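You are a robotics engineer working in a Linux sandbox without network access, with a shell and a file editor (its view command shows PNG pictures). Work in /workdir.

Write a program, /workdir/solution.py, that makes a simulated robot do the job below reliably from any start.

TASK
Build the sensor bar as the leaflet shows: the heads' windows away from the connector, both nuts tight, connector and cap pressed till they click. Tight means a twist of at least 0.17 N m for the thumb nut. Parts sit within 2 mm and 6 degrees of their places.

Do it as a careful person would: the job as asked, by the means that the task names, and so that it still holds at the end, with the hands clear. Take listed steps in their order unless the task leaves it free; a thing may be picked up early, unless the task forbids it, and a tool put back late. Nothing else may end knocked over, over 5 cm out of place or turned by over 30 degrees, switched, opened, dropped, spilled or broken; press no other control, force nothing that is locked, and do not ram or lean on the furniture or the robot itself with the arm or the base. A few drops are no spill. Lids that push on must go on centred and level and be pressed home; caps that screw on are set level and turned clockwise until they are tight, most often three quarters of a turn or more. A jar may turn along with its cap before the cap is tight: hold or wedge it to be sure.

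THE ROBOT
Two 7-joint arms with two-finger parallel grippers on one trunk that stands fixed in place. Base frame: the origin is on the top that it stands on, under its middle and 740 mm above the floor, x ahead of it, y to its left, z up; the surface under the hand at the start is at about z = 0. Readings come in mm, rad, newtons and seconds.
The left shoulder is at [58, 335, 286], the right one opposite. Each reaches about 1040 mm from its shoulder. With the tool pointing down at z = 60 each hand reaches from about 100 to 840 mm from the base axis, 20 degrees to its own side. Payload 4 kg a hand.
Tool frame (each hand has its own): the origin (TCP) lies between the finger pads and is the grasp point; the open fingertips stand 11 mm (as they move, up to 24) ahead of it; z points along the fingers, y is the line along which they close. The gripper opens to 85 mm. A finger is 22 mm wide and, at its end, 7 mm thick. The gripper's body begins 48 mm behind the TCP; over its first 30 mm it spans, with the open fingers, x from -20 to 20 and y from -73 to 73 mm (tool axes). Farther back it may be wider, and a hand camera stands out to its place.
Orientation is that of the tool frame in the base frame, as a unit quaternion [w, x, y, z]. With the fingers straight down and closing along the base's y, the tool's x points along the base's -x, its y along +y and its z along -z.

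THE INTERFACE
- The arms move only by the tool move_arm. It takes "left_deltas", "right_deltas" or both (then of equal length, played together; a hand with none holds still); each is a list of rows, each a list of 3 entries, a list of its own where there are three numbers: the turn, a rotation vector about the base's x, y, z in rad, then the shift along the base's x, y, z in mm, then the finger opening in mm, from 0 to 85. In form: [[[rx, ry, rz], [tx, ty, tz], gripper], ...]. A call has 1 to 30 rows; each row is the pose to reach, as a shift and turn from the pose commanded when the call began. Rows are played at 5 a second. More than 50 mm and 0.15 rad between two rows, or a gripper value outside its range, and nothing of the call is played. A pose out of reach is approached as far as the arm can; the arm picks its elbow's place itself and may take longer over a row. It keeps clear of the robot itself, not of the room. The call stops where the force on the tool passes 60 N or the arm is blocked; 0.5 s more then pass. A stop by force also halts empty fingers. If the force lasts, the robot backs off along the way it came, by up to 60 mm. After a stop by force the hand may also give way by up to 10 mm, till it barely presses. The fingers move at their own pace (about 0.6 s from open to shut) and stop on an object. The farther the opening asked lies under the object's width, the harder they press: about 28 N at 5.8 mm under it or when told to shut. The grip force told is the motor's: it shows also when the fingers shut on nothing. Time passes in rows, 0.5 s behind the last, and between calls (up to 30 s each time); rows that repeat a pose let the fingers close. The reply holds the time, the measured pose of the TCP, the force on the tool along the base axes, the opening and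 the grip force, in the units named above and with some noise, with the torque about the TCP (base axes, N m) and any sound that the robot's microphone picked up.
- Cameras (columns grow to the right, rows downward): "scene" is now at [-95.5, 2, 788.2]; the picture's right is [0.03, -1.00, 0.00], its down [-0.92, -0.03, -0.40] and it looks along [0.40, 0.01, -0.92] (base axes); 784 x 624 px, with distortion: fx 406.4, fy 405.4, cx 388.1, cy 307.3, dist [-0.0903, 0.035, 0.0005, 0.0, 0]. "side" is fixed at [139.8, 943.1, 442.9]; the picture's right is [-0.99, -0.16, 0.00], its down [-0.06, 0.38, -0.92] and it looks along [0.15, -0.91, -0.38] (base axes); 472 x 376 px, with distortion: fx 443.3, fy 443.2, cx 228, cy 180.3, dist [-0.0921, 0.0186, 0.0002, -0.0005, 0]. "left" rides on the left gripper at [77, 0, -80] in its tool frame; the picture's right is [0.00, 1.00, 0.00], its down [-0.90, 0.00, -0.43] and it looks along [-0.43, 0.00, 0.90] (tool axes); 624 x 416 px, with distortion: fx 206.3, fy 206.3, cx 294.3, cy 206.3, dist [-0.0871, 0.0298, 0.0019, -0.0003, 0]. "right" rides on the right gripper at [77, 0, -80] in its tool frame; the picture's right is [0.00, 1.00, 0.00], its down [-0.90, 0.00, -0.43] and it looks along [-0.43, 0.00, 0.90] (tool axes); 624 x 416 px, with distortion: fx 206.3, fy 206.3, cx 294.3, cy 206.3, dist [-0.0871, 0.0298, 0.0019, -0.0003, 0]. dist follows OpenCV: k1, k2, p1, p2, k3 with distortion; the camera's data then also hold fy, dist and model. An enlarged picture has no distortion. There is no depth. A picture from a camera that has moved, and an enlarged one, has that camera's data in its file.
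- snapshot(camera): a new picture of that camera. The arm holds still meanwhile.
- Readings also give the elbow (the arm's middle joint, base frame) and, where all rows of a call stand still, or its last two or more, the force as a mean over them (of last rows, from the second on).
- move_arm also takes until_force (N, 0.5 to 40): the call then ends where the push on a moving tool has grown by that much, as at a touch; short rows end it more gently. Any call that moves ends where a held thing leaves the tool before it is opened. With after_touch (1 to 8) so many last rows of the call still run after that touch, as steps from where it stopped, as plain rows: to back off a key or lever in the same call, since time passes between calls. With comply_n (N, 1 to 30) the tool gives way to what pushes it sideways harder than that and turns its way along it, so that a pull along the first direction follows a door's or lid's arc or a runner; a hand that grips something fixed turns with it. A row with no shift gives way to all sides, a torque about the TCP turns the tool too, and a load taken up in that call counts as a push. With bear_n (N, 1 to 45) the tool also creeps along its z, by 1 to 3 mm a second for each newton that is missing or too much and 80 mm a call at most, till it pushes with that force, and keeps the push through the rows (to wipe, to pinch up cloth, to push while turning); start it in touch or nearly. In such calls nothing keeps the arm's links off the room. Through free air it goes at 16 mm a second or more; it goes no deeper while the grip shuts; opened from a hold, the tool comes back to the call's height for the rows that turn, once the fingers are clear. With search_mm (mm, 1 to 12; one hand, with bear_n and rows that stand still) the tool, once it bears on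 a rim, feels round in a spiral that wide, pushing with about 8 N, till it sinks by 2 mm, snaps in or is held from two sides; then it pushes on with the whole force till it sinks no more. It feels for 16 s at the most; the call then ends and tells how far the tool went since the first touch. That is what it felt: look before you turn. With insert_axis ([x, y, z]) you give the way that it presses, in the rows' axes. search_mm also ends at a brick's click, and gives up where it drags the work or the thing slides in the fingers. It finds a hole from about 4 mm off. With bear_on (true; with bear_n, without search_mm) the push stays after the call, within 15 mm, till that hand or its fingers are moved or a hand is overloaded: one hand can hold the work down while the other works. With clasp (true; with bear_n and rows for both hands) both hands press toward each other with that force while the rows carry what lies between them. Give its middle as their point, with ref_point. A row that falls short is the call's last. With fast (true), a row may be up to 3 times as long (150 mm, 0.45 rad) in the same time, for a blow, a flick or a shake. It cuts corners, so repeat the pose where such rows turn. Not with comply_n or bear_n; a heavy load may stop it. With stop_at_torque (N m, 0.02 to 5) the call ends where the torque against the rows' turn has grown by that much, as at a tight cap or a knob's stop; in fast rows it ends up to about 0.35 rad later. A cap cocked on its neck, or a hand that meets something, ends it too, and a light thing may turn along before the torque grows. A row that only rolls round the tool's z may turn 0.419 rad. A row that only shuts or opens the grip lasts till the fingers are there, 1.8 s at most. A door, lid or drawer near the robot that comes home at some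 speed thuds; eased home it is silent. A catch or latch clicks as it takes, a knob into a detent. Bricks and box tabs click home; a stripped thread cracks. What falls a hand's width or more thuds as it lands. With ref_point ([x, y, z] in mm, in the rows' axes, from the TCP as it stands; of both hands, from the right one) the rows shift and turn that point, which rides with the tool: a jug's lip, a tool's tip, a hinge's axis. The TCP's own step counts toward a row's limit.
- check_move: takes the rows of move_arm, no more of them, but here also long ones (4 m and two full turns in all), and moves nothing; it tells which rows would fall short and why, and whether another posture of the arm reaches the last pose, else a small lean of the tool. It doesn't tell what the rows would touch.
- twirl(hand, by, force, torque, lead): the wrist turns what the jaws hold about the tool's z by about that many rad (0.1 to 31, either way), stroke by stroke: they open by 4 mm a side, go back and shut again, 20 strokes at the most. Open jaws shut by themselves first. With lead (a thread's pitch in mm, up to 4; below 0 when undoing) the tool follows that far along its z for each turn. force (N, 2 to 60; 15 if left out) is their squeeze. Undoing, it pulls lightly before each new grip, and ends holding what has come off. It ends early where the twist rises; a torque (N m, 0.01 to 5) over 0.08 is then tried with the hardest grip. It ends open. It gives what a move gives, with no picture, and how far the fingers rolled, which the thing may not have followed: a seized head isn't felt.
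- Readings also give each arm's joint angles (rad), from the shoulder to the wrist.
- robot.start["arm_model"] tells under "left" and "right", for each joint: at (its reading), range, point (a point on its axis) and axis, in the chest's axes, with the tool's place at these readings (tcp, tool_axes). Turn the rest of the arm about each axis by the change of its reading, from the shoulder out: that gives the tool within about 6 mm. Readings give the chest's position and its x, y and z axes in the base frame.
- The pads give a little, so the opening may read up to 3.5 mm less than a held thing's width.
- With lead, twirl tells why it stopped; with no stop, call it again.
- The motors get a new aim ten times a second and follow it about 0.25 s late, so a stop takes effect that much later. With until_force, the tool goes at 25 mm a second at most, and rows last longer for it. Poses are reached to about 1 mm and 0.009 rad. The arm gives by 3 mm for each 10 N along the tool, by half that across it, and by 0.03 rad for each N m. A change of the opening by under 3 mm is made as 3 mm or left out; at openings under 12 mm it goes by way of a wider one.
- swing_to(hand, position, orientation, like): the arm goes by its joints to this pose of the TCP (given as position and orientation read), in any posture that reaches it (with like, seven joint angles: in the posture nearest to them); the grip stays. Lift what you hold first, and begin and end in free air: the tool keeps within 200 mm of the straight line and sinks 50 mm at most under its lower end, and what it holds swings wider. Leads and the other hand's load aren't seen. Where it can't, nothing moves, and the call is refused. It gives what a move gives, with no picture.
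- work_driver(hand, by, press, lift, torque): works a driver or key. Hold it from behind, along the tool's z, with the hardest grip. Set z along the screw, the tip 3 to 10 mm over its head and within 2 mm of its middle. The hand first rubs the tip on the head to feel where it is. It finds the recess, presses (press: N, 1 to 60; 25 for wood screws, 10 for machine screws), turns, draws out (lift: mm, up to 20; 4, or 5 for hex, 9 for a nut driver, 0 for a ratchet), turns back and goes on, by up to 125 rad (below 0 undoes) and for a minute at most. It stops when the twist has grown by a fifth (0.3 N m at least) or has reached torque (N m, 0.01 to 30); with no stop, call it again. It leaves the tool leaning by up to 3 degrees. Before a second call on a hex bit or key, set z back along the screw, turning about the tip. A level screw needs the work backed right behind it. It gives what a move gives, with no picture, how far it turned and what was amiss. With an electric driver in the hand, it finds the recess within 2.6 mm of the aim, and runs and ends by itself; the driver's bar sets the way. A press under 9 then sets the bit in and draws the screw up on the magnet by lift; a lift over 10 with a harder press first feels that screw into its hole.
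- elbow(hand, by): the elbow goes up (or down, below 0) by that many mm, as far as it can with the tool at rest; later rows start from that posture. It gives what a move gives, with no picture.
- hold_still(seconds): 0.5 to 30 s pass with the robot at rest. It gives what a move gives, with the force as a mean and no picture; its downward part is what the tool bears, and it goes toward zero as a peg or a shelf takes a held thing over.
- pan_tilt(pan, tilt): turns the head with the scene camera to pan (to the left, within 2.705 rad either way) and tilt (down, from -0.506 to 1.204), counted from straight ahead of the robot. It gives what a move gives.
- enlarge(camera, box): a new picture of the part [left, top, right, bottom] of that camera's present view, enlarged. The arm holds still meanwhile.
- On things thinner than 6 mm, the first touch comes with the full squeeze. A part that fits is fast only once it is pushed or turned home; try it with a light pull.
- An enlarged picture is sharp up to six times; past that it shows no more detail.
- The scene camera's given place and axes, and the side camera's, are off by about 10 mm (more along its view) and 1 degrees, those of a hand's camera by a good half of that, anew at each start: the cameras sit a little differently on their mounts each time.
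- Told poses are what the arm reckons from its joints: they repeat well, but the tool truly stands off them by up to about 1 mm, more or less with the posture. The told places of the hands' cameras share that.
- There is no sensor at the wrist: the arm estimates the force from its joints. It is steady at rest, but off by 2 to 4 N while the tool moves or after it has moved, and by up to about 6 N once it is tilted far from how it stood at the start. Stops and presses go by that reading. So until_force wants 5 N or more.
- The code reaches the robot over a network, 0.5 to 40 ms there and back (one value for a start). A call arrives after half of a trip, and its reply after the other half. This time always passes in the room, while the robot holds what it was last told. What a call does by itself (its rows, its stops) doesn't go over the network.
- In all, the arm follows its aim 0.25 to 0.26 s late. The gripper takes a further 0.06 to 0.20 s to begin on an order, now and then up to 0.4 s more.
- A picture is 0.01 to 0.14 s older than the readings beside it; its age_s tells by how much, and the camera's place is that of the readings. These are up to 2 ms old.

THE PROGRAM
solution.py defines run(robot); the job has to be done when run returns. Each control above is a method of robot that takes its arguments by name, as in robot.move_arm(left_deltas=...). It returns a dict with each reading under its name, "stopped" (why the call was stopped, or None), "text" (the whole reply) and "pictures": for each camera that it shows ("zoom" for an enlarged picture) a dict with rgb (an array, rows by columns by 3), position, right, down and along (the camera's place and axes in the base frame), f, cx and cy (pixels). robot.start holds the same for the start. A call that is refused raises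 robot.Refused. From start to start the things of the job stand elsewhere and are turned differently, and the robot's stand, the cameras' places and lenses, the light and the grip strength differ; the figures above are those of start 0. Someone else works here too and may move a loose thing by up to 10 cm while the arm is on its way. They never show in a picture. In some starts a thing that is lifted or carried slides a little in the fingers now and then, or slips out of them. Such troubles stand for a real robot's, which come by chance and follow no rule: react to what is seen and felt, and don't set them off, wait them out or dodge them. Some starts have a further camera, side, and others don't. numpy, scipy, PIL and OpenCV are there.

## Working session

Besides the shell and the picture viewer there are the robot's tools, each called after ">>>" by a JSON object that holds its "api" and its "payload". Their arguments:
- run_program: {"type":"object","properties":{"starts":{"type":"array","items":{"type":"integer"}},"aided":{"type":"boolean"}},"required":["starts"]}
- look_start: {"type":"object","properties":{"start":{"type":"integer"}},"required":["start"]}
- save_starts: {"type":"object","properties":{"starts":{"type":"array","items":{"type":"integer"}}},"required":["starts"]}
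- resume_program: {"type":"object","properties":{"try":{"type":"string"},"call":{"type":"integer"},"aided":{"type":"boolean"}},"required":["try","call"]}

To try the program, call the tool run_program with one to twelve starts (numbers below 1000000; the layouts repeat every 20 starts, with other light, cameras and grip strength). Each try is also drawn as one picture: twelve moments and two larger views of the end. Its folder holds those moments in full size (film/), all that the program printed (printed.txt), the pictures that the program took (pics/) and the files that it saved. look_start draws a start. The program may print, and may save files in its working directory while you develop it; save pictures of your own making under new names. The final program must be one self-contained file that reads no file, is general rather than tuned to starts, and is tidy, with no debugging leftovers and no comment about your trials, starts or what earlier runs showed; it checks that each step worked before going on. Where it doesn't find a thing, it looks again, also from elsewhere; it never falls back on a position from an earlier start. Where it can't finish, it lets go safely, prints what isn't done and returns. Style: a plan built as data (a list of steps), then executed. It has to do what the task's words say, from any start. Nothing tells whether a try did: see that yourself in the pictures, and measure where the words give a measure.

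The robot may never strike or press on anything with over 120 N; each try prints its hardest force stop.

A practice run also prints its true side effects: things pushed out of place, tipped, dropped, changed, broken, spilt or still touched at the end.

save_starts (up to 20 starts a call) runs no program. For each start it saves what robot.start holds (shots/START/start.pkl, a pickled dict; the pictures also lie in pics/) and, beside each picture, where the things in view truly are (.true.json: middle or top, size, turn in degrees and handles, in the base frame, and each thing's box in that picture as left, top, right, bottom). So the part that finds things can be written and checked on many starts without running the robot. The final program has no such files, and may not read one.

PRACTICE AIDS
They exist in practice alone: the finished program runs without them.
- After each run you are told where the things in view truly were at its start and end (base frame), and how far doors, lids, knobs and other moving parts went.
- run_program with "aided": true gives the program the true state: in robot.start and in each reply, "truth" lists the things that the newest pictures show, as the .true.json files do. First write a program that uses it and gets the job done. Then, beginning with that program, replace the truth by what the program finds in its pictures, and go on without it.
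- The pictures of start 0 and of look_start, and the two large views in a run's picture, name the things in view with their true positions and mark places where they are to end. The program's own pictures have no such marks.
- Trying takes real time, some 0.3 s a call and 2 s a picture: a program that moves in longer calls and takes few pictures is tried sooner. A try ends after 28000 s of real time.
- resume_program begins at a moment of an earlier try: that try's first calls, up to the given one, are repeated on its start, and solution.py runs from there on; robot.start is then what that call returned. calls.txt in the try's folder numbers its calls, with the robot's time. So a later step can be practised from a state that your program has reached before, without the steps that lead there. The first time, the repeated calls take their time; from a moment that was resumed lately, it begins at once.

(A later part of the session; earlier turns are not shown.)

```bash
cd /workdir; cat src/h_hands.py
```

```text
# ---------------------------------------------------------------- grasps

LEANS = (-44 * DEG, 56 * DEG)           # how far the tool can lean with its fingertips at the bench
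SLANTING = (0, 15, -15, 30, -30)        # the leans, in degrees, at which a thing is taken to be moved
TIPPING = (55, 50, 45, -35, -40, -45)   # the leans, in degrees, at which a thing is taken to be stood up


@dataclass
class Grasp:
    tool: np.ndarray        # the tool's pose when the fingers have shut
    width: float
    lean_after: float       # the tool's lean when it sets the thing down again
    cost: float
    opening: float = 0

    def way_in(self):
        """Where the tool starts, and where it pauses to look."""
        near = self.tool @ shift(z=-35)
        return [shift(z=70) @ near, near]


def level_way(yaw):
    return np.array([np.cos(yaw), np.sin(yaw), 0])


def tool_at(tips, yaw, lean, width, offset=0):
    """The tool with its fingertips' middle over a point, and their lower corner at its height."""
    lifted = shift(z=np.sin(abs(lean)) * FINGER + np.sin(lean) * -offset)
    return lifted @ above(tips, yaw, lean) @ shift(offset, 0, -fingertip(width))


def slants(kind, leans, offsets):
    """Pairs of a lean and an offset that keep the fingers' lower corner by a thing's middle, with costs."""
    for lean, offset in itertools.product(np.array(leans) * DEG, offsets):
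        aside = offset + np.clip(16 * lean, -8, 8)
        if kind.long or abs(aside) < 9 and FINGER * np.sin(abs(lean)) - aside * np.sin(lean) < 2.5:
            yield lean, aside, 0.4 * abs(offset) + 12 * abs(lean)


def proper_grasps(thing, leans):
    """Grasps from above that hold an upright thing where it is meant to be held."""
    kind = thing.kind
    tips, width = kind.hold
    for yaw in np.arange(0, 360, 180 if kind.repeat else 15) * DEG:
        for lean, aside, cost in slants(kind, leans, kind.offsets):
            yield Grasp(thing.pose @ tool_at((0, 0, tips), yaw, lean, width, aside), width, lean, cost)


def loose_grasps(thing, leans):
    """Grasps from above and any side, to get a thing out of a tight spot however it lies."""
    kind, points = thing.kind, thing.shape.points
    first = heading(thing.pose, 2 * (abs(thing.pose[2, 2]) < 0.7))
    for yaw, rise in itertools.product(first + np.arange(0, 360, 180 if kind.long else 15) * DEG, (1.5, 4.5)):
        width = np.ptp(points @ level_way(yaw + 90 * DEG))
        for lean, aside, cost in slants(kind, leans, np.multiply(OFFSETS, 5 if kind.long else 1)):
            tool = tool_at((*thing.middle[:2], thing.level + rise), yaw, lean, width, aside)
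            load = replace(thing, pose=inv(tool) @ thing.pose)
            yield Grasp(tool, width, lean, cost + rise + 20 * angle_between(squared(load, 1), load.pose))


def tipping_grasps(thing, leans):
    """Slanting grasps that tip a thing by about a quarter turn toward standing upright."""
    kind, points, lying = thing.kind, thing.shape.points, thing.pose[2, 2] > -0.7
    droop = -np.arcsin(thing.pose[2, 2]) if lying else 0
    if abs(droop) > 20 * DEG or -0.96 < thing.pose[2, 2] < -0.7:
        return
    height = kind.tipping + 12 * np.sin(droop) if lying else min(kind.tipping, 0)
    aheads = [heading(thing.pose, 2) + np.pi] if lying else (
        heading(thing.pose) + np.arange(0, 360, 180 if kind.repeat else 30) * DEG)
    for ahead, lean in itertools.product(aheads, np.array(leans) * DEG):
        way = level_way(ahead)
        width = np.ptp(points @ level_way(ahead + 90 * DEG))
        tips = thing.middle + way * (((points - thing.middle) @ way).max() - height - FINGER * np.cos(lean))
        tips[2] = thing.level + 1
        after = lean - np.sign(lean) * (90 * DEG + droop)
        if abs(after - np.clip(after, *LEANS)) < 8 * DEG:
            yield Grasp(tool_at(tips, ahead + np.pi * (lean > 0), lean, width), width, after,
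                        20 * min(abs(lean - 55 * DEG), abs(lean + 25 * DEG)))


def pivot(point, lean):
    """A turn about the y direction through a point."""
    return frame(point) @ turn(y=lean) @ frame(-point)


def squared(thing, axis):
    """A thing's pose, turned about its middle till it lies flush against a plane across this axis."""
    normal = thing.pose[axis, :3]
    flat = thing.kind.repeat or abs(normal[2]) > 0.7
    face = thing.pose[:3, :3] @ unit(normal * (abs(normal) == abs(normal).max() if flat else (1, 1, 0)))
    spin = unit(np.cross(face, np.eye(3)[axis])) * np.arccos(min(1, face[axis]))
    return nudge(frame(thing.middle), np.r_[0, 0, 0, spin]) @ frame(-thing.middle) @ thing.pose


def landing(arm):
    """The pose in which the load will rest at the origin, and that of the tool that sets it down."""
    load = arm.load
    rest = squared(replace(load, pose=above((0, 0, 0), 0, arm.lean) @ load.pose), 2)
    rest = load.kind.lying(frame(axes=rest[:3, :3]))
    tool = rest @ inv(load.pose)
    lean = np.arctan2(-tool[0, 2], -tool[2, 2])
    tool = turn(y=np.clip(lean, *LEANS) - lean) @ tool
    lowest = min(carry(tool, load.shape.points)[:, 2].min(),
                 carry(tool, hand_points(arm.opening)[0])[:, 2].min() - 0.8)
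    return rest, shift(z=-lowest) @ tool


# ---------------------------------------------------------------- handling

# How unsure the pose of a small and of a long thing in the fingers is, in the tool's axes.
HELD = (0.3, 0.2, 1, 0, 0.012, 0), (1.5, 0.7, 1.5, 0.01, 0.04, 0.01)
# How it may have slid there, from the likeliest on: across the fingers, downward, and about their grip.
SLIDES = [([0], [0], [0]), ([0], [-3, 3, 6, 9], [0]), ([0, -5, 5], [0, 4, 8], [0, -0.2, 0.2, -0.4, 0.4])]
PLAY = (1, 0.6, 0, 0, 0, 0.003)     # how unsure the bar's pose is, given that of its jig
SIDEWAYS = (1, 1, 0, 0, 0, 0)       # the same for a thing whose height and turn are known


class Fitter(Bench):
    """Takes things up and puts them in their places."""

    def passages(self, room, poses, hand):
        """Postures at the first pose from which the tool can move on through the others."""
        for start in room.arm.postures(poses[0]):
            joints = start
            for pose in poses:
                joints = room.arm.solve(pose, joints)
                if joints is None or room.spare(joints, hand) < 0:
                    break
            else:
                yield start

    def roomy(self, thing, grasps, arm):
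        """The grasps that have room and haven't failed twice, each as far open as fits, the best first."""
        room, failed, options = self.room(arm, thing), self.failures_at(thing), []
        for grasp in grasps:
            failures = sum(angle_between(grasp.tool, tool) < 0.5 for tool in failed)
            for margin in (5, 2.5) if failures < 2 else ():
                opening = grasp.width + 2 * margin
                if all(room.clearance(grasp.tool, hand_points(one)) > 0 for one in (opening, grasp.width)):
                    aside = room.clearance(shift(z=4) @ grasp.tool, hand_points(opening))
                    cost = grasp.cost - margin - min(aside, 4) + angle_between(grasp.tool, arm.pose)
                    options.append(replace(grasp, opening=opening, cost=cost + 6 * failures))
                    break
        return sorted(options, key=lambda grasp: grasp.cost)

    def feasible(self, thing, arms, grasps):
        """The grasps that these arms can make with the thing in sight, the best first: arm, grasp, posture."""
        grasps = self.roomy(thing, grasps, arms[0]) if arms else []
        for arm in arms:
            room = self.room(arm, thing)
            for grasp in grasps:
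                poses = grasp.way_in() + [grasp.tool, shift(z=60) @ grasp.tool]
                if in_sight((poses[1] @ CAMERA)[:3, 3], thing.middle, room.solids, 1):
                    for joints in itertools.islice(self.passages(room, poses, hand_points(grasp.opening)), 2):
                        yield arm, grasp, joints

    def onward_grasps(self, thing, placers, leans=TIPPING):
        """Grasps that take an upright thing to the bar, or that tip any other."""
        arms = self.nearest_arms(thing.middle)
        if thing.upright:
            return self.feasible(thing, [arm for arm in arms if arm in placers], proper_grasps(thing, [0]))
        return self.feasible(thing, arms, tipping_grasps(thing, leans))

    def other_grasps(self, thing):
        """Grasps that only serve to put a thing somewhere else."""
        arms = self.nearest_arms(thing.middle)
        if thing.upright:
            yield from self.feasible(thing, arms, proper_grasps(thing, SLANTING))
        yield from self.feasible(thing, arms, loose_grasps(thing, SLANTING))

    def reach_for(self, grasps):
        """Brings a hand over the first of these grasps that it has a way to; gives arm and grasp, or None."""
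        for arm, grasp, joints in itertools.islice(grasps, 12):
            with contextlib.suppress(NoWay):
                arm.grip(grasp.opening)
                self.enter(arm, [joints])
                return arm, grasp
        return None

    def take(self, thing, arm, grasp):
        """Takes hold of the thing that the hand is over."""
        self.failures.append(grasp.tool)
        views = [arm.look(around(thing.shape, 12))]
        arm.go(grasp.way_in()[1], until_force=12)
        views.append(arm.look(around(thing.shape, 12)))
        views = [view.behind(self.solids(thing)) for view in views]
        found = refine(thing, views if thing.kind.long else views[1:])
        if fit(thing.kind.shape, found.pose, views[1:], LYING, 1).score < 0.33:
            raise Trouble(f"the {thing.name} isn't where it was")
        tool = found.pose @ inv(thing.pose) @ grasp.tool
        arm.go(tool @ shift(z=-22), until_force=8)
        if not arm.slide(tool, 4, until_force=8):
            if apart(arm.pose, tool) > 2:
                raise Trouble(f"the fingers have met something on their way to the {thing.name}")
            arm.go(arm.pose @ shift(z=-1.5))
        arm.grip(0)
        if arm.opening > grasp.width + 2:       # the fingertips have caught on a shoulder
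            arm.grip(grasp.opening)
            arm.go(arm.aim @ shift(z=-1.5))
            arm.grip(0)
        load = Thing(thing.name, inv(arm.pose) @ found.pose)
        load.pose = shift(y=-load.middle[1]) @ squared(load, 1)
        if not min(thing.kind.hold[1], np.ptp(load.shape.points[:, 1])) - 4.5 < arm.opening < grasp.width + 2.5:
            raise Trouble(f"the fingers have missed the {thing.name}")
        if thing.upright and not thing.kind.repeat:
            load.pose = load.pose @ turn(z=-heading(DOWN @ load.pose))
        self.things.remove(thing)
        self.failures.pop()
        arm.load, arm.taken, arm.held, arm.lean = load, load.pose, arm.opening, grasp.lean_after

    def view_load(self, arm):
        return arm.look(carry(arm.pose, around(arm.load.shape, 12)))

    def measure_load(self, arm, views):
        """Finds out how the load sits in the fingers."""
        load, tool = arm.load, views[0].tool
        views = views if load.kind.long else views[:1]
        found = Fit(tool @ arm.taken, 0, -1)
        for slides in SLIDES:
            slack = HELD[load.kind.long or slides is SLIDES[-1]]
            guesses = [shift(z=-drop) @ tool @ shift(x) @ pivot(load.middle, lean) @ arm.taken
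                       for x, drop, lean in itertools.product(*slides)]
            fits = [fit(load.kind.shape, guess, views, slack, 3, tool[:3, :3]) for guess in guesses]
            best = max(fits, key=SUPPORT)
            if best.support > found.support + 0.15:
                found = best
            if found.score > 0.55:
                break
        if found.score < 0.3:
            raise Trouble(f"the {load.name} isn't seen in the fingers")
        load.pose = inv(tool) @ found.pose
        if load.kind.long:
            arm.taken = load.pose

    def let_go(self, arm, pose):
        """Leaves the load, which comes to lie in this pose."""
        self.things.insert(0, Thing(arm.load.name, pose))
        arm.release()

    def free_places(self, arm, tool, takers):
        """Frames on the bare bench with room all round: the handiest for this tool pose and the takers first."""
        grid = np.array([(x, self.bar[1, 3] + y, 6) for x in range(120, 541, 30) for y in range(-540, 541, 30)])
        strain = {one: abs(norm(grid[:, :2] - one.foot[:2], axis=1) - 440) for one in self.arms}
        awkward = np.all([strain[one] > 170 for one in takers], 0)
        for place in self.dead_ends:
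            awkward |= norm(grid - place, axis=1) < 45
        costs = 0.1 * strain[arm] + 0.04 * norm(grid - arm.pose[:3, 3], axis=1) + 60 * awkward
        solids, places = self.solids(), []
        for yaw in np.arange(0, 360, 30) * DEG:
            line = grid[:, None] + np.outer(np.linspace(-0.5, 0.5, 9), arm.load.kind.size * level_way(yaw))
            free = np.min([solid.distance(line.reshape(-1, 3)) for solid in solids], 0).reshape(-1, 9).min(1)
            total = costs + 12 * angle_between(turn(z=yaw) @ tool, arm.pose) - 0.6 * np.minimum(free, 75)
            places += [(cost, shift(x, y) @ turn(z=yaw))
                       for cost, (x, y, _) in zip(total[free > 30], grid[free > 30])]
        return [place for _, place in sorted(places, key=operator.itemgetter(0))]

    def set_aside(self, arm, placers):
        """Sets the load down on the bare bench, where it is easy to take for one of these arms."""
        room, options = self.room(arm), []
        rest, tool = landing(arm)
        back = tool @ shift(z=-30)
        for place in self.free_places(arm, tool, placers if rest[2, 2] > 0.7 else self.arms):
            if sum(apart(place, other) < 70 for other, _ in options) < 2:
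                poses = [place @ pose for pose in (shift(z=50) @ tool, tool, back, shift(z=60) @ back)]
                joints = next(self.passages(room, poses, hand_points(arm.opening + 10)), None)
                onward = self.onward_grasps(Thing(arm.load.name, place @ rest), placers, TIPPING[:1])
                if joints is not None and any(onward):
                    options.append((place, joints))
            if len(options) == 8:
                break
        options.sort(key=lambda option: arm.effort(option[1]) // 1)
        place = options[self.convey(arm, [joints for _, joints in options])][0]
        with contextlib.suppress(Trouble):
            self.measure_load(arm, [self.view_load(arm)])
        rest, tool = landing(arm)
        arm.go(shift(z=10) @ place @ tool, 10, until_force=8)
        arm.slide(shift(z=-0.6) @ place @ tool, 2, until_force=5)
        self.let_go(arm, place @ rest)

    # at the bar

    def placers(self, step):
        """The arms that reach a step's seat."""
        tips = carry(self.bar @ step.seat, (0, 0, KINDS[step.name].hold[0] + 24))
        return [arm for arm in self.arms if all(
            any(True for _ in arm.postures(above(tips + (0, 0, rise), heading(self.bar) + yaw)))
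            for rise in (0, 110) for yaw in (0, np.pi))]

    def measure_bar(self, arm, views, but=None):
        """Finds out where the bar stands by this arm's reckoning; tells whether it is seen."""
        if arm.load:
            views = [view.behind(arm.load.shape.moved(view.tool).solids) for view in views]
        found = fit(self.built(but), arm.bar, views, (1.5, 1.5, 1, 0.003, 0.003, 0.005), 2.5)
        if found.score > 0.3:
            arm.bar = fit(self.built(but, BASE), found.pose, views, PLAY, 2.5, found.pose[:3, :3]).pose
        return found.score > 0.3

    def near_stud(self, arm):
        """The place along the bar of the stud that is on the camera's side."""
        return np.sign(carry(inv(self.bar) @ arm.pose, CAMERA[:3, 3])[0]) * STUDS[1]

    def view_seat(self, arm, step, high):
        """Views of the whole bar, and close up of a seat with what is up to this high over it."""
        along, half = (self.near_stud(arm), 35) if KINDS[step.name].long else (0, 24)
        close = area((along, 0), (half, half), 0, high)
        return [arm.look(carry(self.bar @ step.seat, close)),
                arm.look(carry(self.bar, area((15, 0), (140, 45), 0, 60)))]

    def approach(self, arm, step):
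        """Carries the load to over its seat, or beside it if it would hide the bar; gives the seat."""
        load, room = arm.load, self.room(arm)
        seats = [step.seat @ turn(z=yaw * DEG) for yaw in range(0, 360, load.kind.repeat or 180)]
        seats.sort(key=lambda seat: -(seat @ inv(load.pose))[0, 0] * step.seat[0, 3])
        options = []
        for seat, aside in itertools.product(seats, (-55, 55) if load.kind.long else (0,)):
            poses = [arm.bar @ shift(0, y, step.rise + z) @ seat @ inv(load.pose)
                     for y, z in ((aside, 25), (0, 12), (0, 4))]
            options += [(seat, joints) for joints in itertools.islice(
                self.passages(room, poses, hand_points(arm.opening)), 2)]
        if not step.seat[0, 3]:
            options.sort(key=lambda option: arm.effort(option[1]))
        return options[self.convey(arm, [joints for _, joints in options])][0]

    def line_up(self, arm, step):
        """Brings the load exactly over its seat; gives the tool's pose that seats it."""
        arm.bar = flattened(arm.bar)
        load, seat = arm.load, self.approach(arm, step)
        high = step.rise + 12 + load.kind.shape.points[:, 2].max()
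        views = self.view_seat(arm, step, high) if load.kind.long else [self.view_load(arm)]
        self.measure_load(arm, views)
        seen = load.kind.long and self.measure_bar(arm, views)
        goal = arm.bar @ seat @ inv(load.pose)
        arm.go(shift(z=step.rise + 12) @ goal, 15, until_force=8)
        for _ in range(4):
            views = self.view_seat(arm, step, high)
            self.measure_load(arm, views)
            seen = self.measure_bar(arm, views) or seen
            last, goal = goal, arm.bar @ seat @ inv(load.pose)
            arm.go(shift(z=step.rise + 12) @ goal)
            if apart(last, goal) < 1.5 and angle_between(last, goal) < 0.02:
                break
        if not seen:
            raise Trouble("the bar isn't seen")
        return self.sight_stud(arm, step, seat) if load.kind.long else goal

    def sight_stud(self, arm, step, seat):
        """Centres a long load on the stud that shows through its hole; gives the tool's pose that seats it."""
        load, stud = arm.load, arm.bar @ shift(self.near_stud(arm))
        arm.go(shift(z=step.rise + 5) @ arm.bar @ seat @ inv(load.pose), 4, until_force=8)
        view = arm.look(carry(stud, area((0, 0), (9, 9), STUD_TOP, STUD_TOP + 30)))
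        rough = match(STUD_TIP, [stud], view, stud @ shift(z=STUD_TOP), (2.5, 2.5), 0.2)[0][1]
        tip = fit(STUD_TIP, rough, [view], SIDEWAYS, 0.6)
        if tip.score > 0.45:
            arm.bar = tip.pose @ inv(stud) @ arm.bar
        hole = fit(load.kind.shape, view.tool @ load.pose, [view], SIDEWAYS, 1)
        if hole.score > 0.45:
            load.pose = inv(view.tool) @ hole.pose
        return arm.bar @ seat @ inv(load.pose)

    def pass_ledge(self, arm, ledge):
        """Wiggles a long load down past a pose at which it may catch on a stud; tells whether both ends pass.

        It goes only a little way, since a load that has swung far in the fingers wedges on the studs.
        """
        load = arm.load
        for _ in range(4):
            held = load.pose
            arm.go(shift(z=3) @ ledge @ inv(held), 3, until_force=12)
            arm.wiggle(shift(z=-5.5) @ ledge @ inv(held))
            self.measure_load(arm, [self.view_load(arm)])
            if carry(inv(ledge) @ arm.pose @ load.pose, [(x, 0, 0) for x in STUDS])[:, 2].max() < -2.5:
                load.pose = held
                return True
            arm.go(shift(z=3) @ arm.aim, 2)
        return False

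    def put_in(self, arm, step):
        """Lowers the load into its seat, as far as it goes without force."""
        load, deep_enough = arm.load, step.stop + np.clip((step.rise - step.stop) / 2, 1.5, 3)
        for _ in range(3):
            seat = self.line_up(arm, step) @ load.pose
            if not load.kind.long:
                arm.go(shift(z=step.rise + 4) @ seat @ inv(load.pose), 4, until_force=8)
            ledges = [shift(z=height - step.seat[2, 3]) @ seat for height in LEDGES if load.kind.long]
            passed = all(self.pass_ledge(arm, ledge) for ledge in ledges)
            goal = seat @ inv(load.pose)
            if passed:
                arm.slide(shift(z=step.stop - 1) @ goal, 2, until_force=8)
                if arm.pose[2, 3] - goal[2, 3] > step.stop + 1.5:
                    arm.bear(10, search_mm=2)
                if arm.clicked or arm.pose[2, 3] - goal[2, 3] < deep_enough:
                    return goal
            arm.go(shift(z=step.rise + 15) @ goal, 10)
        raise Trouble(f"the {step.name} doesn't go in")

    def sits(self, arm, step, leeway=2.4):
        """Whether this arm's camera sees a step's part within so many mm of its place."""
        shape = KINDS[step.name].shape
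        views = self.view_seat(arm, step, shape.points[:, 2].max())
        seen = self.measure_bar(arm, [view.behind(step.shape.moved(arm.bar).solids) for view in views], step)
        views = [view.behind(self.built(step).moved(arm.bar).solids) for view in views]
        seat = arm.bar @ step.seat
        found = fit(shape, seat, views, (1, 1, 0.5, 0.02, 0.02, 0.04), 3)
        due, shown = (views[0].project(carry(pose, shape.points)) for pose in (seat, found.pose))
        miss = norm(shown - due, axis=1) / views[0].scale(carry(seat, shape.points))
        return seen and found.score > 0.3 and miss.max() < leeway

    def inspect(self, step, leeway=2.4):
        """Whether a step's part is seen in its place, from one side or another."""
        place = carry(self.bar @ step.seat, KINDS[step.name].shape.points).max(0)
        place[:2] = (self.bar @ step.seat)[:2, 3]
        for side in range(2):
            with contextlib.suppress(NoWay):
                if self.sits(self.face(place, 230, side), step, leeway):
                    return True
        return False

    def fetch(self, step):
        """Gets a step's part into a hand, upright; gives the arm."""
        placers = self.placers(step)
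        for _ in range(5):
            thing = self.locate(step.name)
            onward = self.reach_for(self.onward_grasps(thing, placers))
            if not onward:
                self.dead_ends.append(thing.middle)
            found = onward or self.reach_for(self.other_grasps(thing))
            if not found:
                self.failures.append(frame(thing.middle))
                raise Trouble(f"no hand can get at the {step.name}")
            arm, grasp = found
            self.take(thing, arm, grasp)
            if onward and thing.upright:
                return arm
            self.set_aside(arm, placers)
        raise Trouble(f"the {step.name} won't come to hand")

    def do(self, step):
        """Fetches a step's part, fits it, and makes sure that it sits."""
        arm = self.fetch(step)
        arm.clicked = False
        goal = arm.bar @ step.seat @ inv(arm.load.pose)
        if not (step.finish and apart(arm.pose, goal) < step.stop + 3):     # else it is half fitted already
            goal = self.put_in(arm, step)
        if step.finish:
            step.finish(arm, goal)
        self.done.append(step)
        arm.release()
        if not (self.sits(arm, step) or self.inspect(step)):
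            self.reject(step)

    def reject(self, step):
        """Counts a part as loose again; not one that has been made fast, as that would lift the bar."""
        if not step.finish:
            self.done.remove(step)
            self.things.insert(0, Thing(step.name, self.bar @ step.seat))
        raise Trouble(f"the {step.name} isn't seen in its place")

    def look_over(self, coming):
        """Checks the small parts that lie loose in the bar, while the long one that is to cover them is aside."""
        aside = any(thing.name == coming.name and thing.level < 15 for thing in self.things)
        if KINDS[coming.name].long and aside:
            for step in itertools.takewhile(lambda step: not KINDS[step.name].long, self.done[::-1]):
                if not step.finish and not self.inspect(step, 4):
                    self.reject(step)

    def recover(self, carrying):
        """Empties the hands and lifts them clear; a load is carried to the bench, or else put down where it is."""
        for arm in self.arms:
            load = arm.load
            if load and arm.opening < arm.held - 4:
                arm.load, self.lost[load.name] = None, carry(arm.pose, load.middle)
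            elif load and carrying and arm.order == 0:
                self.set_aside(arm, self.arms)
            elif load:
                if arm.order == 0:
                    arm.slide(shift(z=-arm.pose[2, 3]) @ arm.aim, 4, until_force=6)
                self.let_go(arm, arm.pose @ load.pose)
            if arm not in self.parked:
                arm.grip(max(arm.order, min(OPEN, arm.opening + 8)))
                arm.slide(shift(z=max(0, 130 - arm.pose[2, 3])) @ arm.aim, 15, until_force=15)
```

>>> {"api": "run_program", "payload": {"starts": [1000,1005,1007,1008,1010,1012,1014,1016,1017,1019]}}

```text
start 1000: the program ran to its end; ended at 1412 s after 654 calls; force stops 0; side effects: none; picture: runs/068_start1000/film.png
truly, at the start (base frame, mm): circuit board middle [286.0, 346.0, 17.0], turned -65.0 degrees; light baffle middle [516.0, 384.0, 12.0], turned -63.0 degrees; cover plate middle [212.0, 317.0, 16.0], turned -65.0 degrees; sensor head middle [195.0, -126.0, 24.0], turned -103.0 degrees; red lens middle [459.0, -377.0, 8.0], turned -130.0 degrees; sensor head middle [184.0, -174.0, 24.0], turned -103.0 degrees; green lens middle [176.0, -27.0, 8.0], turned 98.0 degrees; sensor head middle [172.0, -223.0, 24.0], turned -103.0 degrees; yellow lens middle [466.0, -155.0, 8.0], turned 59.0 degrees; sensor head middle [161.0, -272.0, 24.0], turned -103.0 degrees; purple lens middle [437.0, -4.0, 8.0], turned -10.0 degrees; thumb nut middle [209.0, 19.0, 7.0], turned -9.0 degrees; thumb nut middle [423.0, -73.0, 7.0], turned 135.0 degrees; round connector middle [110.0, -402.0, 10.0], turned 4.0 degrees; connector cap middle [367.0, -49.0, 7.0], turned 179.0 degrees; leaflet middle [611.0, -48.0, 133.0], turned -94.0 degrees
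truly, at the end (base frame, mm): circuit board middle [315.0, 50.0, 24.0], turned -90.0 degrees; light baffle middle [315.0, 65.0, 33.0], turned -90.0 degrees; cover plate middle [315.0, 65.0, 49.0], turned -90.0 degrees; sensor head middle [315.0, 115.0, 31.0], turned -90.0 degrees; red lens middle [315.0, 119.0, 48.0], turned 18.0 degrees; sensor head middle [315.0, 43.0, 31.0], turned -90.0 degrees; green lens middle [315.0, 83.0, 48.0], turned 109.0 degrees; sensor head middle [315.0, 7.0, 31.0], turned -90.0 degrees; yellow lens middle [315.0, 47.0, 48.0], turned -76.0 degrees; sensor head middle [315.0, 79.0, 31.0], turned -90.0 degrees; purple lens middle [315.0, 11.0, 48.0], turned 7.0 degrees; thumb nut middle [315.0, 147.0, 60.0], turned 104.0 degrees; thumb nut middle [315.0, -17.0, 60.0], turned 61.0 degrees; round connector middle [315.0, -45.0, 26.0], turned -124.0 degrees; connector cap middle [315.0, -45.0, 37.0], turned 80.0 degrees
The sensor bar is built.

start 1005: the program ran to its end; ended at 1451 s after 662 calls; force stops 0; side effects: none; picture: runs/068_start1005/film.png
truly, at the start (base frame, mm): circuit board middle [331.0, 335.0, 17.0], turned -77.0 degrees; light baffle middle [497.0, 318.0, 12.0], turned -78.0 degrees; cover plate middle [252.0, 321.0, 16.0], turned -77.0 degrees; sensor head middle [267.0, -229.0, 24.0], turned -87.0 degrees; red lens middle [162.0, -184.0, 8.0], turned 61.0 degrees; sensor head middle [270.0, -279.0, 24.0], turned -87.0 degrees; green lens middle [368.0, 13.0, 8.0], turned 35.0 degrees; sensor head middle [273.0, -329.0, 24.0], turned -87.0 degrees; yellow lens middle [302.0, -483.0, 8.0], turned 157.0 degrees; sensor head middle [276.0, -379.0, 24.0], turned -87.0 degrees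; purple lens middle [167.0, -148.0, 8.0], turned 83.0 degrees; thumb nut middle [446.0, -146.0, 7.0], turned -86.0 degrees; thumb nut middle [459.0, -202.0, 7.0], turned 155.0 degrees; round connector middle [468.0, -287.0, 10.0], turned 115.0 degrees; connector cap middle [492.0, -324.0, 7.0], turned 99.0 degrees; small parts rack middle [331.0, -300.0, 10.0], turned -87.0 degrees
truly, at the end (base frame, mm): circuit board middle [315.0, 0.0, 24.0], turned -90.0 degrees; light baffle middle [315.0, 15.0, 33.0], turned -90.0 degrees; cover plate middle [315.0, 15.0, 49.0], turned -90.0 degrees; sensor head middle [315.0, -43.0, 31.0], turned -90.0 degrees; red lens middle [315.0, 69.0, 48.0], turned 100.0 degrees; sensor head middle [315.0, -7.0, 31.0], turned -90.0 degrees; green lens middle [315.0, 33.0, 48.0], turned -57.0 degrees; sensor head middle [315.0, 29.0, 31.0], turned -90.0 degrees; yellow lens middle [315.0, -3.0, 48.0], turned 129.0 degrees; sensor head middle [315.0, 65.0, 31.0], turned -90.0 degrees; purple lens middle [315.0, -39.0, 48.0], turned 21.0 degrees; thumb nut middle [315.0, -67.0, 60.0], turned -127.0 degrees; thumb nut middle [315.0, 97.0, 60.0], turned -23.0 degrees; round connector middle [315.0, -95.0, 26.0], turned -129.0 degrees; connector cap middle [315.0, -94.0, 37.0], turned 178.0 degrees
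Trouble with the green lens: the fingers have met something on their way to the green lens.
The sensor bar is built.

start 1007: the program ran to its end; ended at 1538 s after 727 calls; force stops 0; side effects: none; picture: runs/068_start1007/film.png
truly, at the start (base frame, mm): circuit board middle [241.0, 78.0, 17.0], turned -64.0 degrees; light baffle middle [434.0, 130.0, 12.0], turned -41.0 degrees; cover plate middle [167.0, 48.0, 16.0], turned -64.0 degrees; sensor head middle [247.0, -441.0, 24.0], turned -90.0 degrees; red lens middle [176.0, -424.0, 8.0], turned -127.0 degrees; sensor head middle [247.0, -491.0, 24.0], turned -90.0 degrees; green lens middle [420.0, -203.0, 8.0], turned 100.0 degrees; sensor head middle [247.0, -541.0, 24.0], turned -90.0 degrees; yellow lens middle [438.0, -455.0, 8.0], turned -112.0 degrees; sensor head middle [246.0, -591.0, 24.0], turned -90.0 degrees; purple lens middle [232.0, -726.0, 8.0], turned 21.0 degrees; thumb nut middle [170.0, -477.0, 7.0], turned -135.0 degrees; thumb nut middle [161.0, -309.0, 7.0], turned -115.0 degrees; round connector middle [523.0, -534.0, 10.0], turned -70.0 degrees; connector cap middle [466.0, -573.0, 7.0], turned 90.0 degrees; small parts rack middle [307.0, -516.0, 10.0], turned -90.0 degrees
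truly, at the end (base frame, mm): circuit board middle [315.0, -250.0, 24.0], turned -90.0 degrees; light baffle middle [315.0, -235.0, 33.0], turned -90.0 degrees; cover plate middle [315.0, -235.0, 49.0], turned -90.0 degrees; sensor head middle [315.0, -257.0, 31.0], turned -90.0 degrees; red lens middle [316.0, -181.0, 48.0], turned 52.0 degrees; sensor head middle [315.0, -185.0, 31.0], turned -90.0 degrees; green lens middle [315.0, -217.0, 48.0], turned 80.0 degrees; sensor head middle [315.0, -293.0, 31.0], turned -90.0 degrees; yellow lens middle [315.0, -253.0, 48.0], turned 100.0 degrees; sensor head middle [315.0, -221.0, 31.0], turned -90.0 degrees; purple lens middle [315.0, -289.0, 48.0], turned 136.0 degrees; thumb nut middle [315.0, -153.0, 60.0], turned -66.0 degrees; thumb nut middle [315.0, -317.0, 60.0], turned -86.0 degrees; round connector middle [315.0, -345.0, 26.0], turned -12.0 degrees; connector cap middle [315.0, -345.0, 37.0], turned 165.0 degrees
Trouble with the board: the fingers have met something on their way to the board.
The sensor bar is built.

start 1008: the program ran to its end; ended at 1523 s after 727 calls; force stops 0; side effects: none; picture: runs/068_start1008/film.png
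truly, at the start (base frame, mm): circuit board middle [294.0, 276.0, 17.0], turned -110.0 degrees; light baffle middle [463.0, 169.0, 12.0], turned 154.0 degrees; cover plate middle [220.0, 309.0, 16.0], turned -110.0 degrees; sensor head middle [250.0, -314.0, 24.0], turned -88.0 degrees; red lens middle [222.0, -232.0, 8.0], turned -137.0 degrees; sensor head middle [252.0, -364.0, 24.0], turned -88.0 degrees; green lens middle [462.0, -136.0, 8.0], turned 31.0 degrees; sensor head middle [254.0, -414.0, 24.0], turned -88.0 degrees; yellow lens middle [185.0, -471.0, 8.0], turned 24.0 degrees; sensor head middle [256.0, -464.0, 24.0], turned -88.0 degrees; purple lens middle [389.0, -182.0, 8.0], turned -67.0 degrees; thumb nut middle [167.0, -47.0, 7.0], turned 38.0 degrees; thumb nut middle [436.0, -476.0, 7.0], turned 84.0 degrees; round connector middle [188.0, -147.0, 10.0], turned 167.0 degrees; connector cap middle [442.0, -356.0, 7.0], turned 75.0 degrees; leaflet middle [623.0, -148.0, 133.0], turned -99.0 degrees
truly, at the end (base frame, mm): circuit board middle [315.0, -50.0, 24.0], turned -90.0 degrees; light baffle middle [315.0, -35.0, 33.0], turned 90.0 degrees; cover plate middle [315.0, -35.0, 49.0], turned 90.0 degrees; sensor head middle [315.0, -57.0, 31.0], turned -90.0 degrees; red lens middle [315.0, 19.0, 48.0], turned 132.0 degrees; sensor head middle [315.0, -21.0, 31.0], turned -90.0 degrees; green lens middle [315.0, -17.0, 48.0], turned 175.0 degrees; sensor head middle [315.0, 15.0, 31.0], turned -90.0 degrees; yellow lens middle [315.0, -53.0, 48.0], turned -13.0 degrees; sensor head middle [315.0, -93.0, 31.0], turned -90.0 degrees; purple lens middle [315.0, -89.0, 48.0], turned -25.0 degrees; thumb nut middle [315.0, 47.0,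 60.0], turned 95.0 degrees; thumb nut middle [315.0, -117.0, 60.0], turned 38.0 degrees; round connector middle [315.0, -145.0, 26.0], turned 10.0 degrees; connector cap middle [315.0, -145.0, 37.0], turned 106.0 degrees
Trouble with the nut: the nut isn't where it was.
The sensor bar is built.

start 1010: the program ran to its end; ended at 1477 s after 683 calls; force stops 0; side effects: none; picture: runs/068_start1010/film.png
truly, at the start (base frame, mm): circuit board middle [358.0, 359.0, 17.0], turned -63.0 degrees; light baffle middle [553.0, 392.0, 12.0], turned 94.0 degrees; cover plate middle [284.0, 327.0, 16.0], turned -63.0 degrees; sensor head middle [259.0, -187.0, 24.0], turned -89.0 degrees; red lens middle [319.0, -429.0, 8.0], turned 54.0 degrees; sensor head middle [260.0, -237.0, 24.0], turned -89.0 degrees; green lens middle [449.0, -328.0, 8.0], turned 150.0 degrees; sensor head middle [261.0, -287.0, 24.0], turned -89.0 degrees; yellow lens middle [446.0, -190.0, 8.0], turned -46.0 degrees; sensor head middle [262.0, -337.0, 24.0], turned -89.0 degrees; purple lens middle [431.0, -64.0, 8.0], turned 162.0 degrees; thumb nut middle [207.0, -41.0, 7.0], turned 89.0 degrees; thumb nut middle [203.0, -117.0, 7.0], turned 53.0 degrees; round connector middle [365.0, -73.0, 10.0], turned -94.0 degrees; connector cap middle [171.0, -184.0, 7.0], turned -93.0 degrees; leaflet middle [626.0, 52.0, 133.0], turned -84.0 degrees
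truly, at the end (base frame, mm): circuit board middle [315.0, 50.0, 24.0], turned -90.0 degrees; light baffle middle [315.0, 65.0, 33.0], turned 90.0 degrees; cover plate middle [315.0, 65.0, 49.0], turned -90.0 degrees; sensor head middle [315.0, 43.0, 31.0], turned -90.0 degrees; red lens middle [315.0, 119.0, 48.0], turned -142.0 degrees; sensor head middle [315.0, 115.0, 31.0], turned -90.0 degrees; green lens middle [315.0, 83.0, 48.0], turned -142.0 degrees; sensor head middle [315.0, 79.0, 31.0], turned -90.0 degrees; yellow lens middle [315.0, 47.0, 48.0], turned 158.0 degrees; sensor head middle [315.0, 7.0, 31.0], turned -90.0 degrees; purple lens middle [315.0, 11.0, 48.0], turned -170.0 degrees; thumb nut middle [315.0, 147.0, 60.0], turned 90.0 degrees; thumb nut middle [315.0, -17.0, 60.0], turned -120.0 degrees; round connector middle [315.0, -45.0, 26.0], turned -11.0 degrees; connector cap middle [315.0, -45.0, 38.0], turned -164.0 degrees
Trouble with the baffle: the baffle isn't where it was.
The sensor bar is built.

start 1012: the program ran to its end; ended at 1485 s after 685 calls; force stops 0; side effects: none; picture: runs/068_start1012/film.png
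truly, at the start (base frame, mm): circuit board middle [285.0, 425.0, 17.0], turned -75.0 degrees; light baffle middle [463.0, 507.0, 12.0], turned 131.0 degrees; cover plate middle [206.0, 409.0, 16.0], turned -75.0 degrees; sensor head middle [257.0, -50.0, 24.0], turned -93.0 degrees; red lens middle [192.0, 57.0, 8.0], turned -62.0 degrees; sensor head middle [254.0, -100.0, 24.0], turned -93.0 degrees; green lens middle [195.0, -258.0, 8.0], turned -4.0 degrees; sensor head middle [252.0, -150.0, 24.0], turned -93.0 degrees; yellow lens middle [158.0, -39.0, 8.0], turned 129.0 degrees; sensor head middle [249.0, -200.0, 24.0], turned -93.0 degrees; purple lens middle [370.0, 157.0, 8.0], turned 42.0 degrees; thumb nut middle [432.0, -324.0, 7.0], turned -142.0 degrees; thumb nut middle [257.0, 102.0, 7.0], turned 153.0 degrees; round connector middle [578.0, -139.0, 10.0], turned -31.0 degrees; connector cap middle [456.0, -99.0, 7.0], turned 172.0 degrees; leaflet middle [613.0, 165.0, 133.0], turned -90.0 degrees
truly, at the end (base frame, mm): circuit board middle [315.0, 150.0, 24.0], turned -90.0 degrees; light baffle middle [315.0, 165.0, 33.0], turned 90.0 degrees; cover plate middle [315.0, 165.0, 49.0], turned -90.0 degrees; sensor head middle [315.0, 107.0, 31.0], turned -90.0 degrees; red lens middle [315.0, 219.0, 48.0], turned 5.0 degrees; sensor head middle [315.0, 143.0, 31.0], turned -90.0 degrees; green lens middle [315.0, 183.0, 48.0], turned 59.0 degrees; sensor head middle [315.0, 215.0, 31.0], turned -90.0 degrees; yellow lens middle [315.0, 147.0, 48.0], turned -40.0 degrees; sensor head middle [315.0, 179.0, 31.0], turned -90.0 degrees; purple lens middle [315.0, 111.0, 48.0], turned 138.0 degrees; thumb nut middle [315.0, 83.0, 60.0],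 turned 175.0 degrees; thumb nut middle [315.0, 247.0, 60.0], turned 32.0 degrees; round connector middle [315.0, 55.0, 26.0], turned -16.0 degrees; connector cap middle [315.0, 56.0, 37.0], turned 149.0 degrees
Trouble with the connector: the connector isn't where it was.
The sensor bar is built.

start 1014: the program ran to its end; ended at 1420 s after 682 calls; force stops 0; side effects: none; picture: runs/068_start1014/film.png
truly, at the start (base frame, mm): circuit board middle [209.0, 182.0, 17.0], turned -81.0 degrees; light baffle middle [390.0, 253.0, 12.0], turned 56.0 degrees; cover plate middle [130.0, 173.0, 16.0], turned -81.0 degrees; sensor head middle [269.0, -257.0, 24.0], turned -90.0 degrees; red lens middle [207.0, -220.0, 8.0], turned 178.0 degrees; sensor head middle [270.0, -307.0, 24.0], turned -90.0 degrees; green lens middle [417.0, 35.0, 8.0], turned 39.0 degrees; sensor head middle [270.0, -357.0, 24.0], turned -90.0 degrees; yellow lens middle [176.0, -486.0, 8.0], turned 169.0 degrees; sensor head middle [270.0, -407.0, 24.0], turned -90.0 degrees; purple lens middle [448.0, -445.0, 8.0], turned -167.0 degrees; thumb nut middle [195.0, -22.0, 7.0], turned -109.0 degrees; thumb nut middle [403.0, -99.0, 7.0], turned -9.0 degrees; round connector middle [466.0, -345.0, 10.0], turned -67.0 degrees; connector cap middle [433.0, -486.0, 7.0], turned 172.0 degrees; leaflet middle [629.0, -79.0, 133.0], turned -81.0 degrees
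truly, at the end (base frame, mm): circuit board middle [315.0, -50.0, 24.0], turned -90.0 degrees; light baffle middle [315.0, -35.0, 33.0], turned 90.0 degrees; cover plate middle [315.0, -35.0, 49.0], turned -90.0 degrees; sensor head middle [315.0, -57.0, 31.0], turned -90.0 degrees; red lens middle [315.0, 19.0, 48.0], turned 180.0 degrees; sensor head middle [315.0, -93.0, 31.0], turned -90.0 degrees; green lens middle [315.0, -17.0, 48.0], turned 52.0 degrees; sensor head middle [315.0, 15.0, 31.0], turned -90.0 degrees; yellow lens middle [315.0, -53.0, 48.0], turned 160.0 degrees; sensor head middle [315.0, -21.0, 31.0], turned -90.0 degrees; purple lens middle [315.0, -89.0, 48.0], turned -69.0 degrees; thumb nut middle [315.0, 47.0, 60.0], turned 4.0 degrees; thumb nut middle [315.0, -117.0, 60.0], turned 15.0 degrees; round connector middle [315.0, -145.0, 26.0], turned -42.0 degrees; connector cap middle [315.0, -145.0, 37.0], turned -98.0 degrees
The sensor bar is built.

start 1016: the program ran to its end; ended at 1464 s after 695 calls; force stops 0; side effects: none; picture: runs/068_start1016/film.png
truly, at the start (base frame, mm): circuit board middle [203.0, 98.0, 17.0], turned -120.0 degrees; light baffle middle [485.0, 222.0, 12.0], turned -101.0 degrees; cover plate middle [137.0, 143.0, 16.0], turned -120.0 degrees; sensor head middle [270.0, -400.0, 24.0], turned -92.0 degrees; red lens middle [238.0, -228.0, 8.0], turned -143.0 degrees; sensor head middle [268.0, -450.0, 24.0], turned -92.0 degrees; green lens middle [387.0, -85.0, 8.0], turned -33.0 degrees; sensor head middle [266.0, -500.0, 24.0], turned -92.0 degrees; yellow lens middle [205.0, -588.0, 8.0], turned -133.0 degrees; sensor head middle [265.0, -550.0, 24.0], turned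 -92.0 degrees; purple lens middle [164.0, -466.0, 8.0], turned 117.0 degrees; thumb nut middle [457.0, -537.0, 7.0], turned 10.0 degrees; thumb nut middle [262.0, -158.0, 7.0], turned 29.0 degrees; round connector middle [469.0, -373.0, 10.0], turned 2.0 degrees; connector cap middle [161.0, -542.0, 7.0], turned 92.0 degrees; leaflet middle [551.0, -120.0, 133.0], turned -102.0 degrees
truly, at the end (base frame, mm): circuit board middle [315.0, -150.0, 24.0], turned -90.0 degrees; light baffle middle [315.0, -135.0, 33.0], turned -90.0 degrees; cover plate middle [315.0, -135.0, 49.0], turned 90.0 degrees; sensor head middle [315.0, -157.0, 31.0], turned -90.0 degrees; red lens middle [315.0, -81.0, 48.0], turned -144.0 degrees; sensor head middle [315.0, -121.0, 31.0], turned -90.0 degrees; green lens middle [315.0, -118.0, 48.0], turned 106.0 degrees; sensor head middle [315.0, -85.0, 31.0], turned -90.0 degrees; yellow lens middle [315.0, -154.0, 48.0], turned 127.0 degrees; sensor head middle [315.0, -193.0, 31.0], turned -90.0 degrees; purple lens middle [315.0, -190.0, 48.0], turned 64.0 degrees; thumb nut middle [315.0, -53.0, 60.0], turned 39.0 degrees; thumb nut middle [315.0, -217.0, 60.0], turned -89.0 degrees; round connector middle [315.0, -245.0, 26.0], turned -102.0 degrees; connector cap middle [315.0, -245.0, 37.0], turned 5.0 degrees
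The sensor bar is built.

start 1017: the program ran to its end; ended at 1412 s after 645 calls; force stops 0; side effects: none; picture: runs/068_start1017/film.png
truly, at the start (base frame, mm): circuit board middle [279.0, 330.0, 17.0], turned -92.0 degrees; light baffle middle [534.0, 328.0, 12.0], turned -90.0 degrees; cover plate middle [200.0, 337.0, 16.0], turned -92.0 degrees; sensor head middle [268.0, -180.0, 24.0], turned -99.0 degrees; red lens middle [451.0, -362.0, 8.0], turned -35.0 degrees; sensor head middle [260.0, -229.0, 24.0], turned -99.0 degrees; green lens middle [380.0, 83.0, 8.0], turned -177.0 degrees; sensor head middle [252.0, -278.0, 24.0], turned -99.0 degrees; yellow lens middle [174.0, -380.0, 8.0], turned -84.0 degrees; sensor head middle [244.0, -328.0, 24.0], turned -99.0 degrees; purple lens middle [479.0, -303.0, 8.0], turned -130.0 degrees; thumb nut middle [395.0, 136.0, 7.0], turned 117.0 degrees; thumb nut middle [306.0, -425.0, 7.0], turned 47.0 degrees; round connector middle [220.0, -89.0, 10.0], turned -92.0 degrees; connector cap middle [390.0, -82.0, 7.0], turned 1.0 degrees; small parts rack middle [316.0, -263.0, 10.0], turned -99.0 degrees
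truly, at the end (base frame, mm): circuit board middle [315.0, 50.0, 24.0], turned -90.0 degrees; light baffle middle [315.0, 65.0, 33.0], turned -90.0 degrees; cover plate middle [315.0, 65.0, 49.0], turned -90.0 degrees; sensor head middle [315.0, 8.0, 31.0], turned -90.0 degrees; red lens middle [315.0, 119.0, 48.0], turned -72.0 degrees; sensor head middle [315.0, 44.0, 31.0], turned -90.0 degrees; green lens middle [315.0, 84.0, 48.0], turned -96.0 degrees; sensor head middle [315.0, 80.0, 31.0], turned -90.0 degrees; yellow lens middle [315.0, 47.0, 48.0], turned 150.0 degrees; sensor head middle [315.0, 116.0, 31.0], turned -90.0 degrees; purple lens middle [315.0, 12.0, 48.0], turned -171.0 degrees; thumb nut middle [315.0, 147.0, 60.0], turned 180.0 degrees; thumb nut middle [315.0, -17.0, 60.0], turned 20.0 degrees; round connector middle [315.0, -45.0, 26.0], turned 169.0 degrees; connector cap middle [315.0, -44.0, 37.0], turned 54.0 degrees
The sensor bar is built.

start 1019: the program ran to its end; ended at 1460 s after 691 calls; force stops 0; side effects: none; picture: runs/068_start1019/film.png
truly, at the start (base frame, mm): circuit board middle [341.0, 329.0, 17.0], turned -77.0 degrees; light baffle middle [482.0, 440.0, 12.0], turned 69.0 degrees; cover plate middle [262.0, 316.0, 16.0], turned -77.0 degrees; sensor head middle [203.0, -174.0, 24.0], turned -103.0 degrees; red lens middle [224.0, -427.0, 8.0], turned 134.0 degrees; sensor head middle [192.0, -223.0, 24.0], turned -103.0 degrees; green lens middle [261.0, 5.0, 8.0], turned -144.0 degrees; sensor head middle [181.0, -272.0, 24.0], turned -103.0 degrees; yellow lens middle [467.0, -195.0, 8.0], turned -117.0 degrees; sensor head middle [170.0, -321.0, 24.0], turned -103.0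 degrees; purple lens middle [218.0, 44.0, 8.0], turned 105.0 degrees; thumb nut middle [461.0, -147.0, 7.0], turned -121.0 degrees; thumb nut middle [265.0, -427.0, 7.0], turned -96.0 degrees; round connector middle [341.0, -457.0, 10.0], turned -76.0 degrees; connector cap middle [229.0, -87.0, 7.0], turned 84.0 degrees; leaflet middle [622.0, 6.0, 133.0], turned -85.0 degrees
truly, at the end (base frame, mm): circuit board middle [315.0, 50.0, 24.0], turned -90.0 degrees; light baffle middle [315.0, 65.0, 33.0], turned 90.0 degrees; cover plate middle [315.0, 65.0, 49.0], turned -90.0 degrees; sensor head middle [315.0, 43.0, 31.0], turned -90.0 degrees; red lens middle [315.0, 119.0, 48.0], turned -98.0 degrees; sensor head middle [315.0, 7.0, 31.0], turned -90.0 degrees; green lens middle [315.0, 83.0, 48.0], turned -50.0 degrees; sensor head middle [315.0, 115.0, 31.0], turned -90.0 degrees; yellow lens middle [315.0, 47.0, 48.0], turned 113.0 degrees; sensor head middle [315.0, 79.0, 31.0], turned -90.0 degrees; purple lens middle [315.0, 11.0, 48.0], turned 58.0 degrees; thumb nut middle [315.0, -17.0, 60.0], turned 148.0 degrees; thumb nut middle [315.0, 147.0, 60.0], turned -7.0 degrees; round connector middle [315.0, -45.0, 26.0], turned -46.0 degrees; connector cap middle [315.0, -45.0, 37.0], turned 11.0 degrees
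Trouble with the nut: the nut isn't where it was.
The sensor bar is built.
```

```bash
cd /workdir; cat rs.py | head -70; ls runs/067_start1018/pics | head -20; ls runs/067_start1018/pics | wc -l; ls runs/067_start1018/film; cat t80.py
```

```text
"""rebuilds a bench from the pictures of a real-file try"""
from dbg import *
import core,os
class Try:
    def __init__(s,run):
        s.d=d=glob.glob(f'/workdir/runs/{run}*')[0]; s.n=int(d.split('start')[-1])
        calls=[l.split() for l in open(d+'/calls.txt')]
        fs=sorted(glob.glob(d+'/pics/*_zoom.png'),key=lambda f:int(f.split('/')[-1].split('_')[0]))
        en=[int(c[0]) for c in calls if c[3]=='enlarge']; s.f=dict(zip(en[len(en)-len(fs):],fs))
        class R: start=pickle.load(open(f'/workdir/shots/{s.n%20}/start.pkl','rb'))
        s.b=b=Fitter(R)
        if os.path.exists(d+'/cal.pkl'): cal=pickle.load(open(d+'/cal.pkl','rb'))
        else:
            cal=[]; groups=[[]]
            for c in list(s.f)[1:30]:
                z=s.pic(c)['position'][2]
                if z<400: groups[-1].append(c)
                elif groups[-1]: groups.append([])
            for g in groups[:2]:
                vs=[View(s.pic(c),np.eye(4)) for c in g]
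                y=np.median([v.told[1,3]+v.told[1,2]*(15-v.told[2,3])/v.told[2,2] for v in vs]); y0=round((y+0)/50)*50+15
                best=None
                for yy in (y0,y0-50,y0+50):
                    try: m,j=solve_mount([View(s.pic(c),np.eye(4)) for c in g],shift(315,yy)@turn(z=-90*DEG)); break
                    except Trouble: pass
                cal.append((m,j,MAT/np.median([np.median(v.plain.reshape(-1,3),0) for v in vs],0)))
            pickle.dump(cal,open(d+'/cal.pkl','wb'))
        for a,c in zip(b.arms,cal): a.mount_error,a.bar,a.gains=c; b.bar=a.bar
        b.leaflet=[]
    def pic(s,c):
        f=s.f[c]; j=json.load(open(f[:-3]+'json')); j['rgb']=cv2.imread(f)[...,::-1].copy(); return j
    def view(s,c,arm,opening=None):
        a=s.b.arms[arm]; v=View(s.pic(c),a.mount_error,a.gains); v.tool=v.told@inv(CAMERA)
        if opening is not None: v.blinds=[x.moved(v.tool) for x in hand_solids(opening)]
        return v
def bgr(v): return np.ascontiguousarray(np.clip(v.plain[...,::-1],0,255)).astype(np.uint8)
000_left.json
000_left.png
000_right.json
000_right.png
000_scene.json
000_scene.png
000_side.json
000_side.png
008_scene.json
008_scene.png
009_zoom.json
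009_zoom.png
016_zoom.json
016_zoom.png
019_zoom.json
019_zoom.png
021_zoom.json
021_zoom.png
024_zoom.json
024_zoom.png
522
00_0s.png
01_35s.png
02_105s.png
03_193s.png
04_304s.png
05_441s.png
06_688s.png
07_942s.png
08_1158s.png
09_1382s.png
10_1736s.png
11_1966s.png
from rs import *
T=Try('060_start902'); b=T.b; ims=[]
for a in b.arms: print(pp(a.bar))
for c in [c for c in T.f if 62<c<110]:
    v=T.view(c,0,23); print(c,np.round(v.tool[:3,3],1), np.round(v.tool[:3,2],3)); im=bgr(v); cv2.putText(im,str(c),(5,25),0,0.8,(0,0,255),2); ims.append(im)
sheet(ims[:16],'v/s.png',4)
```

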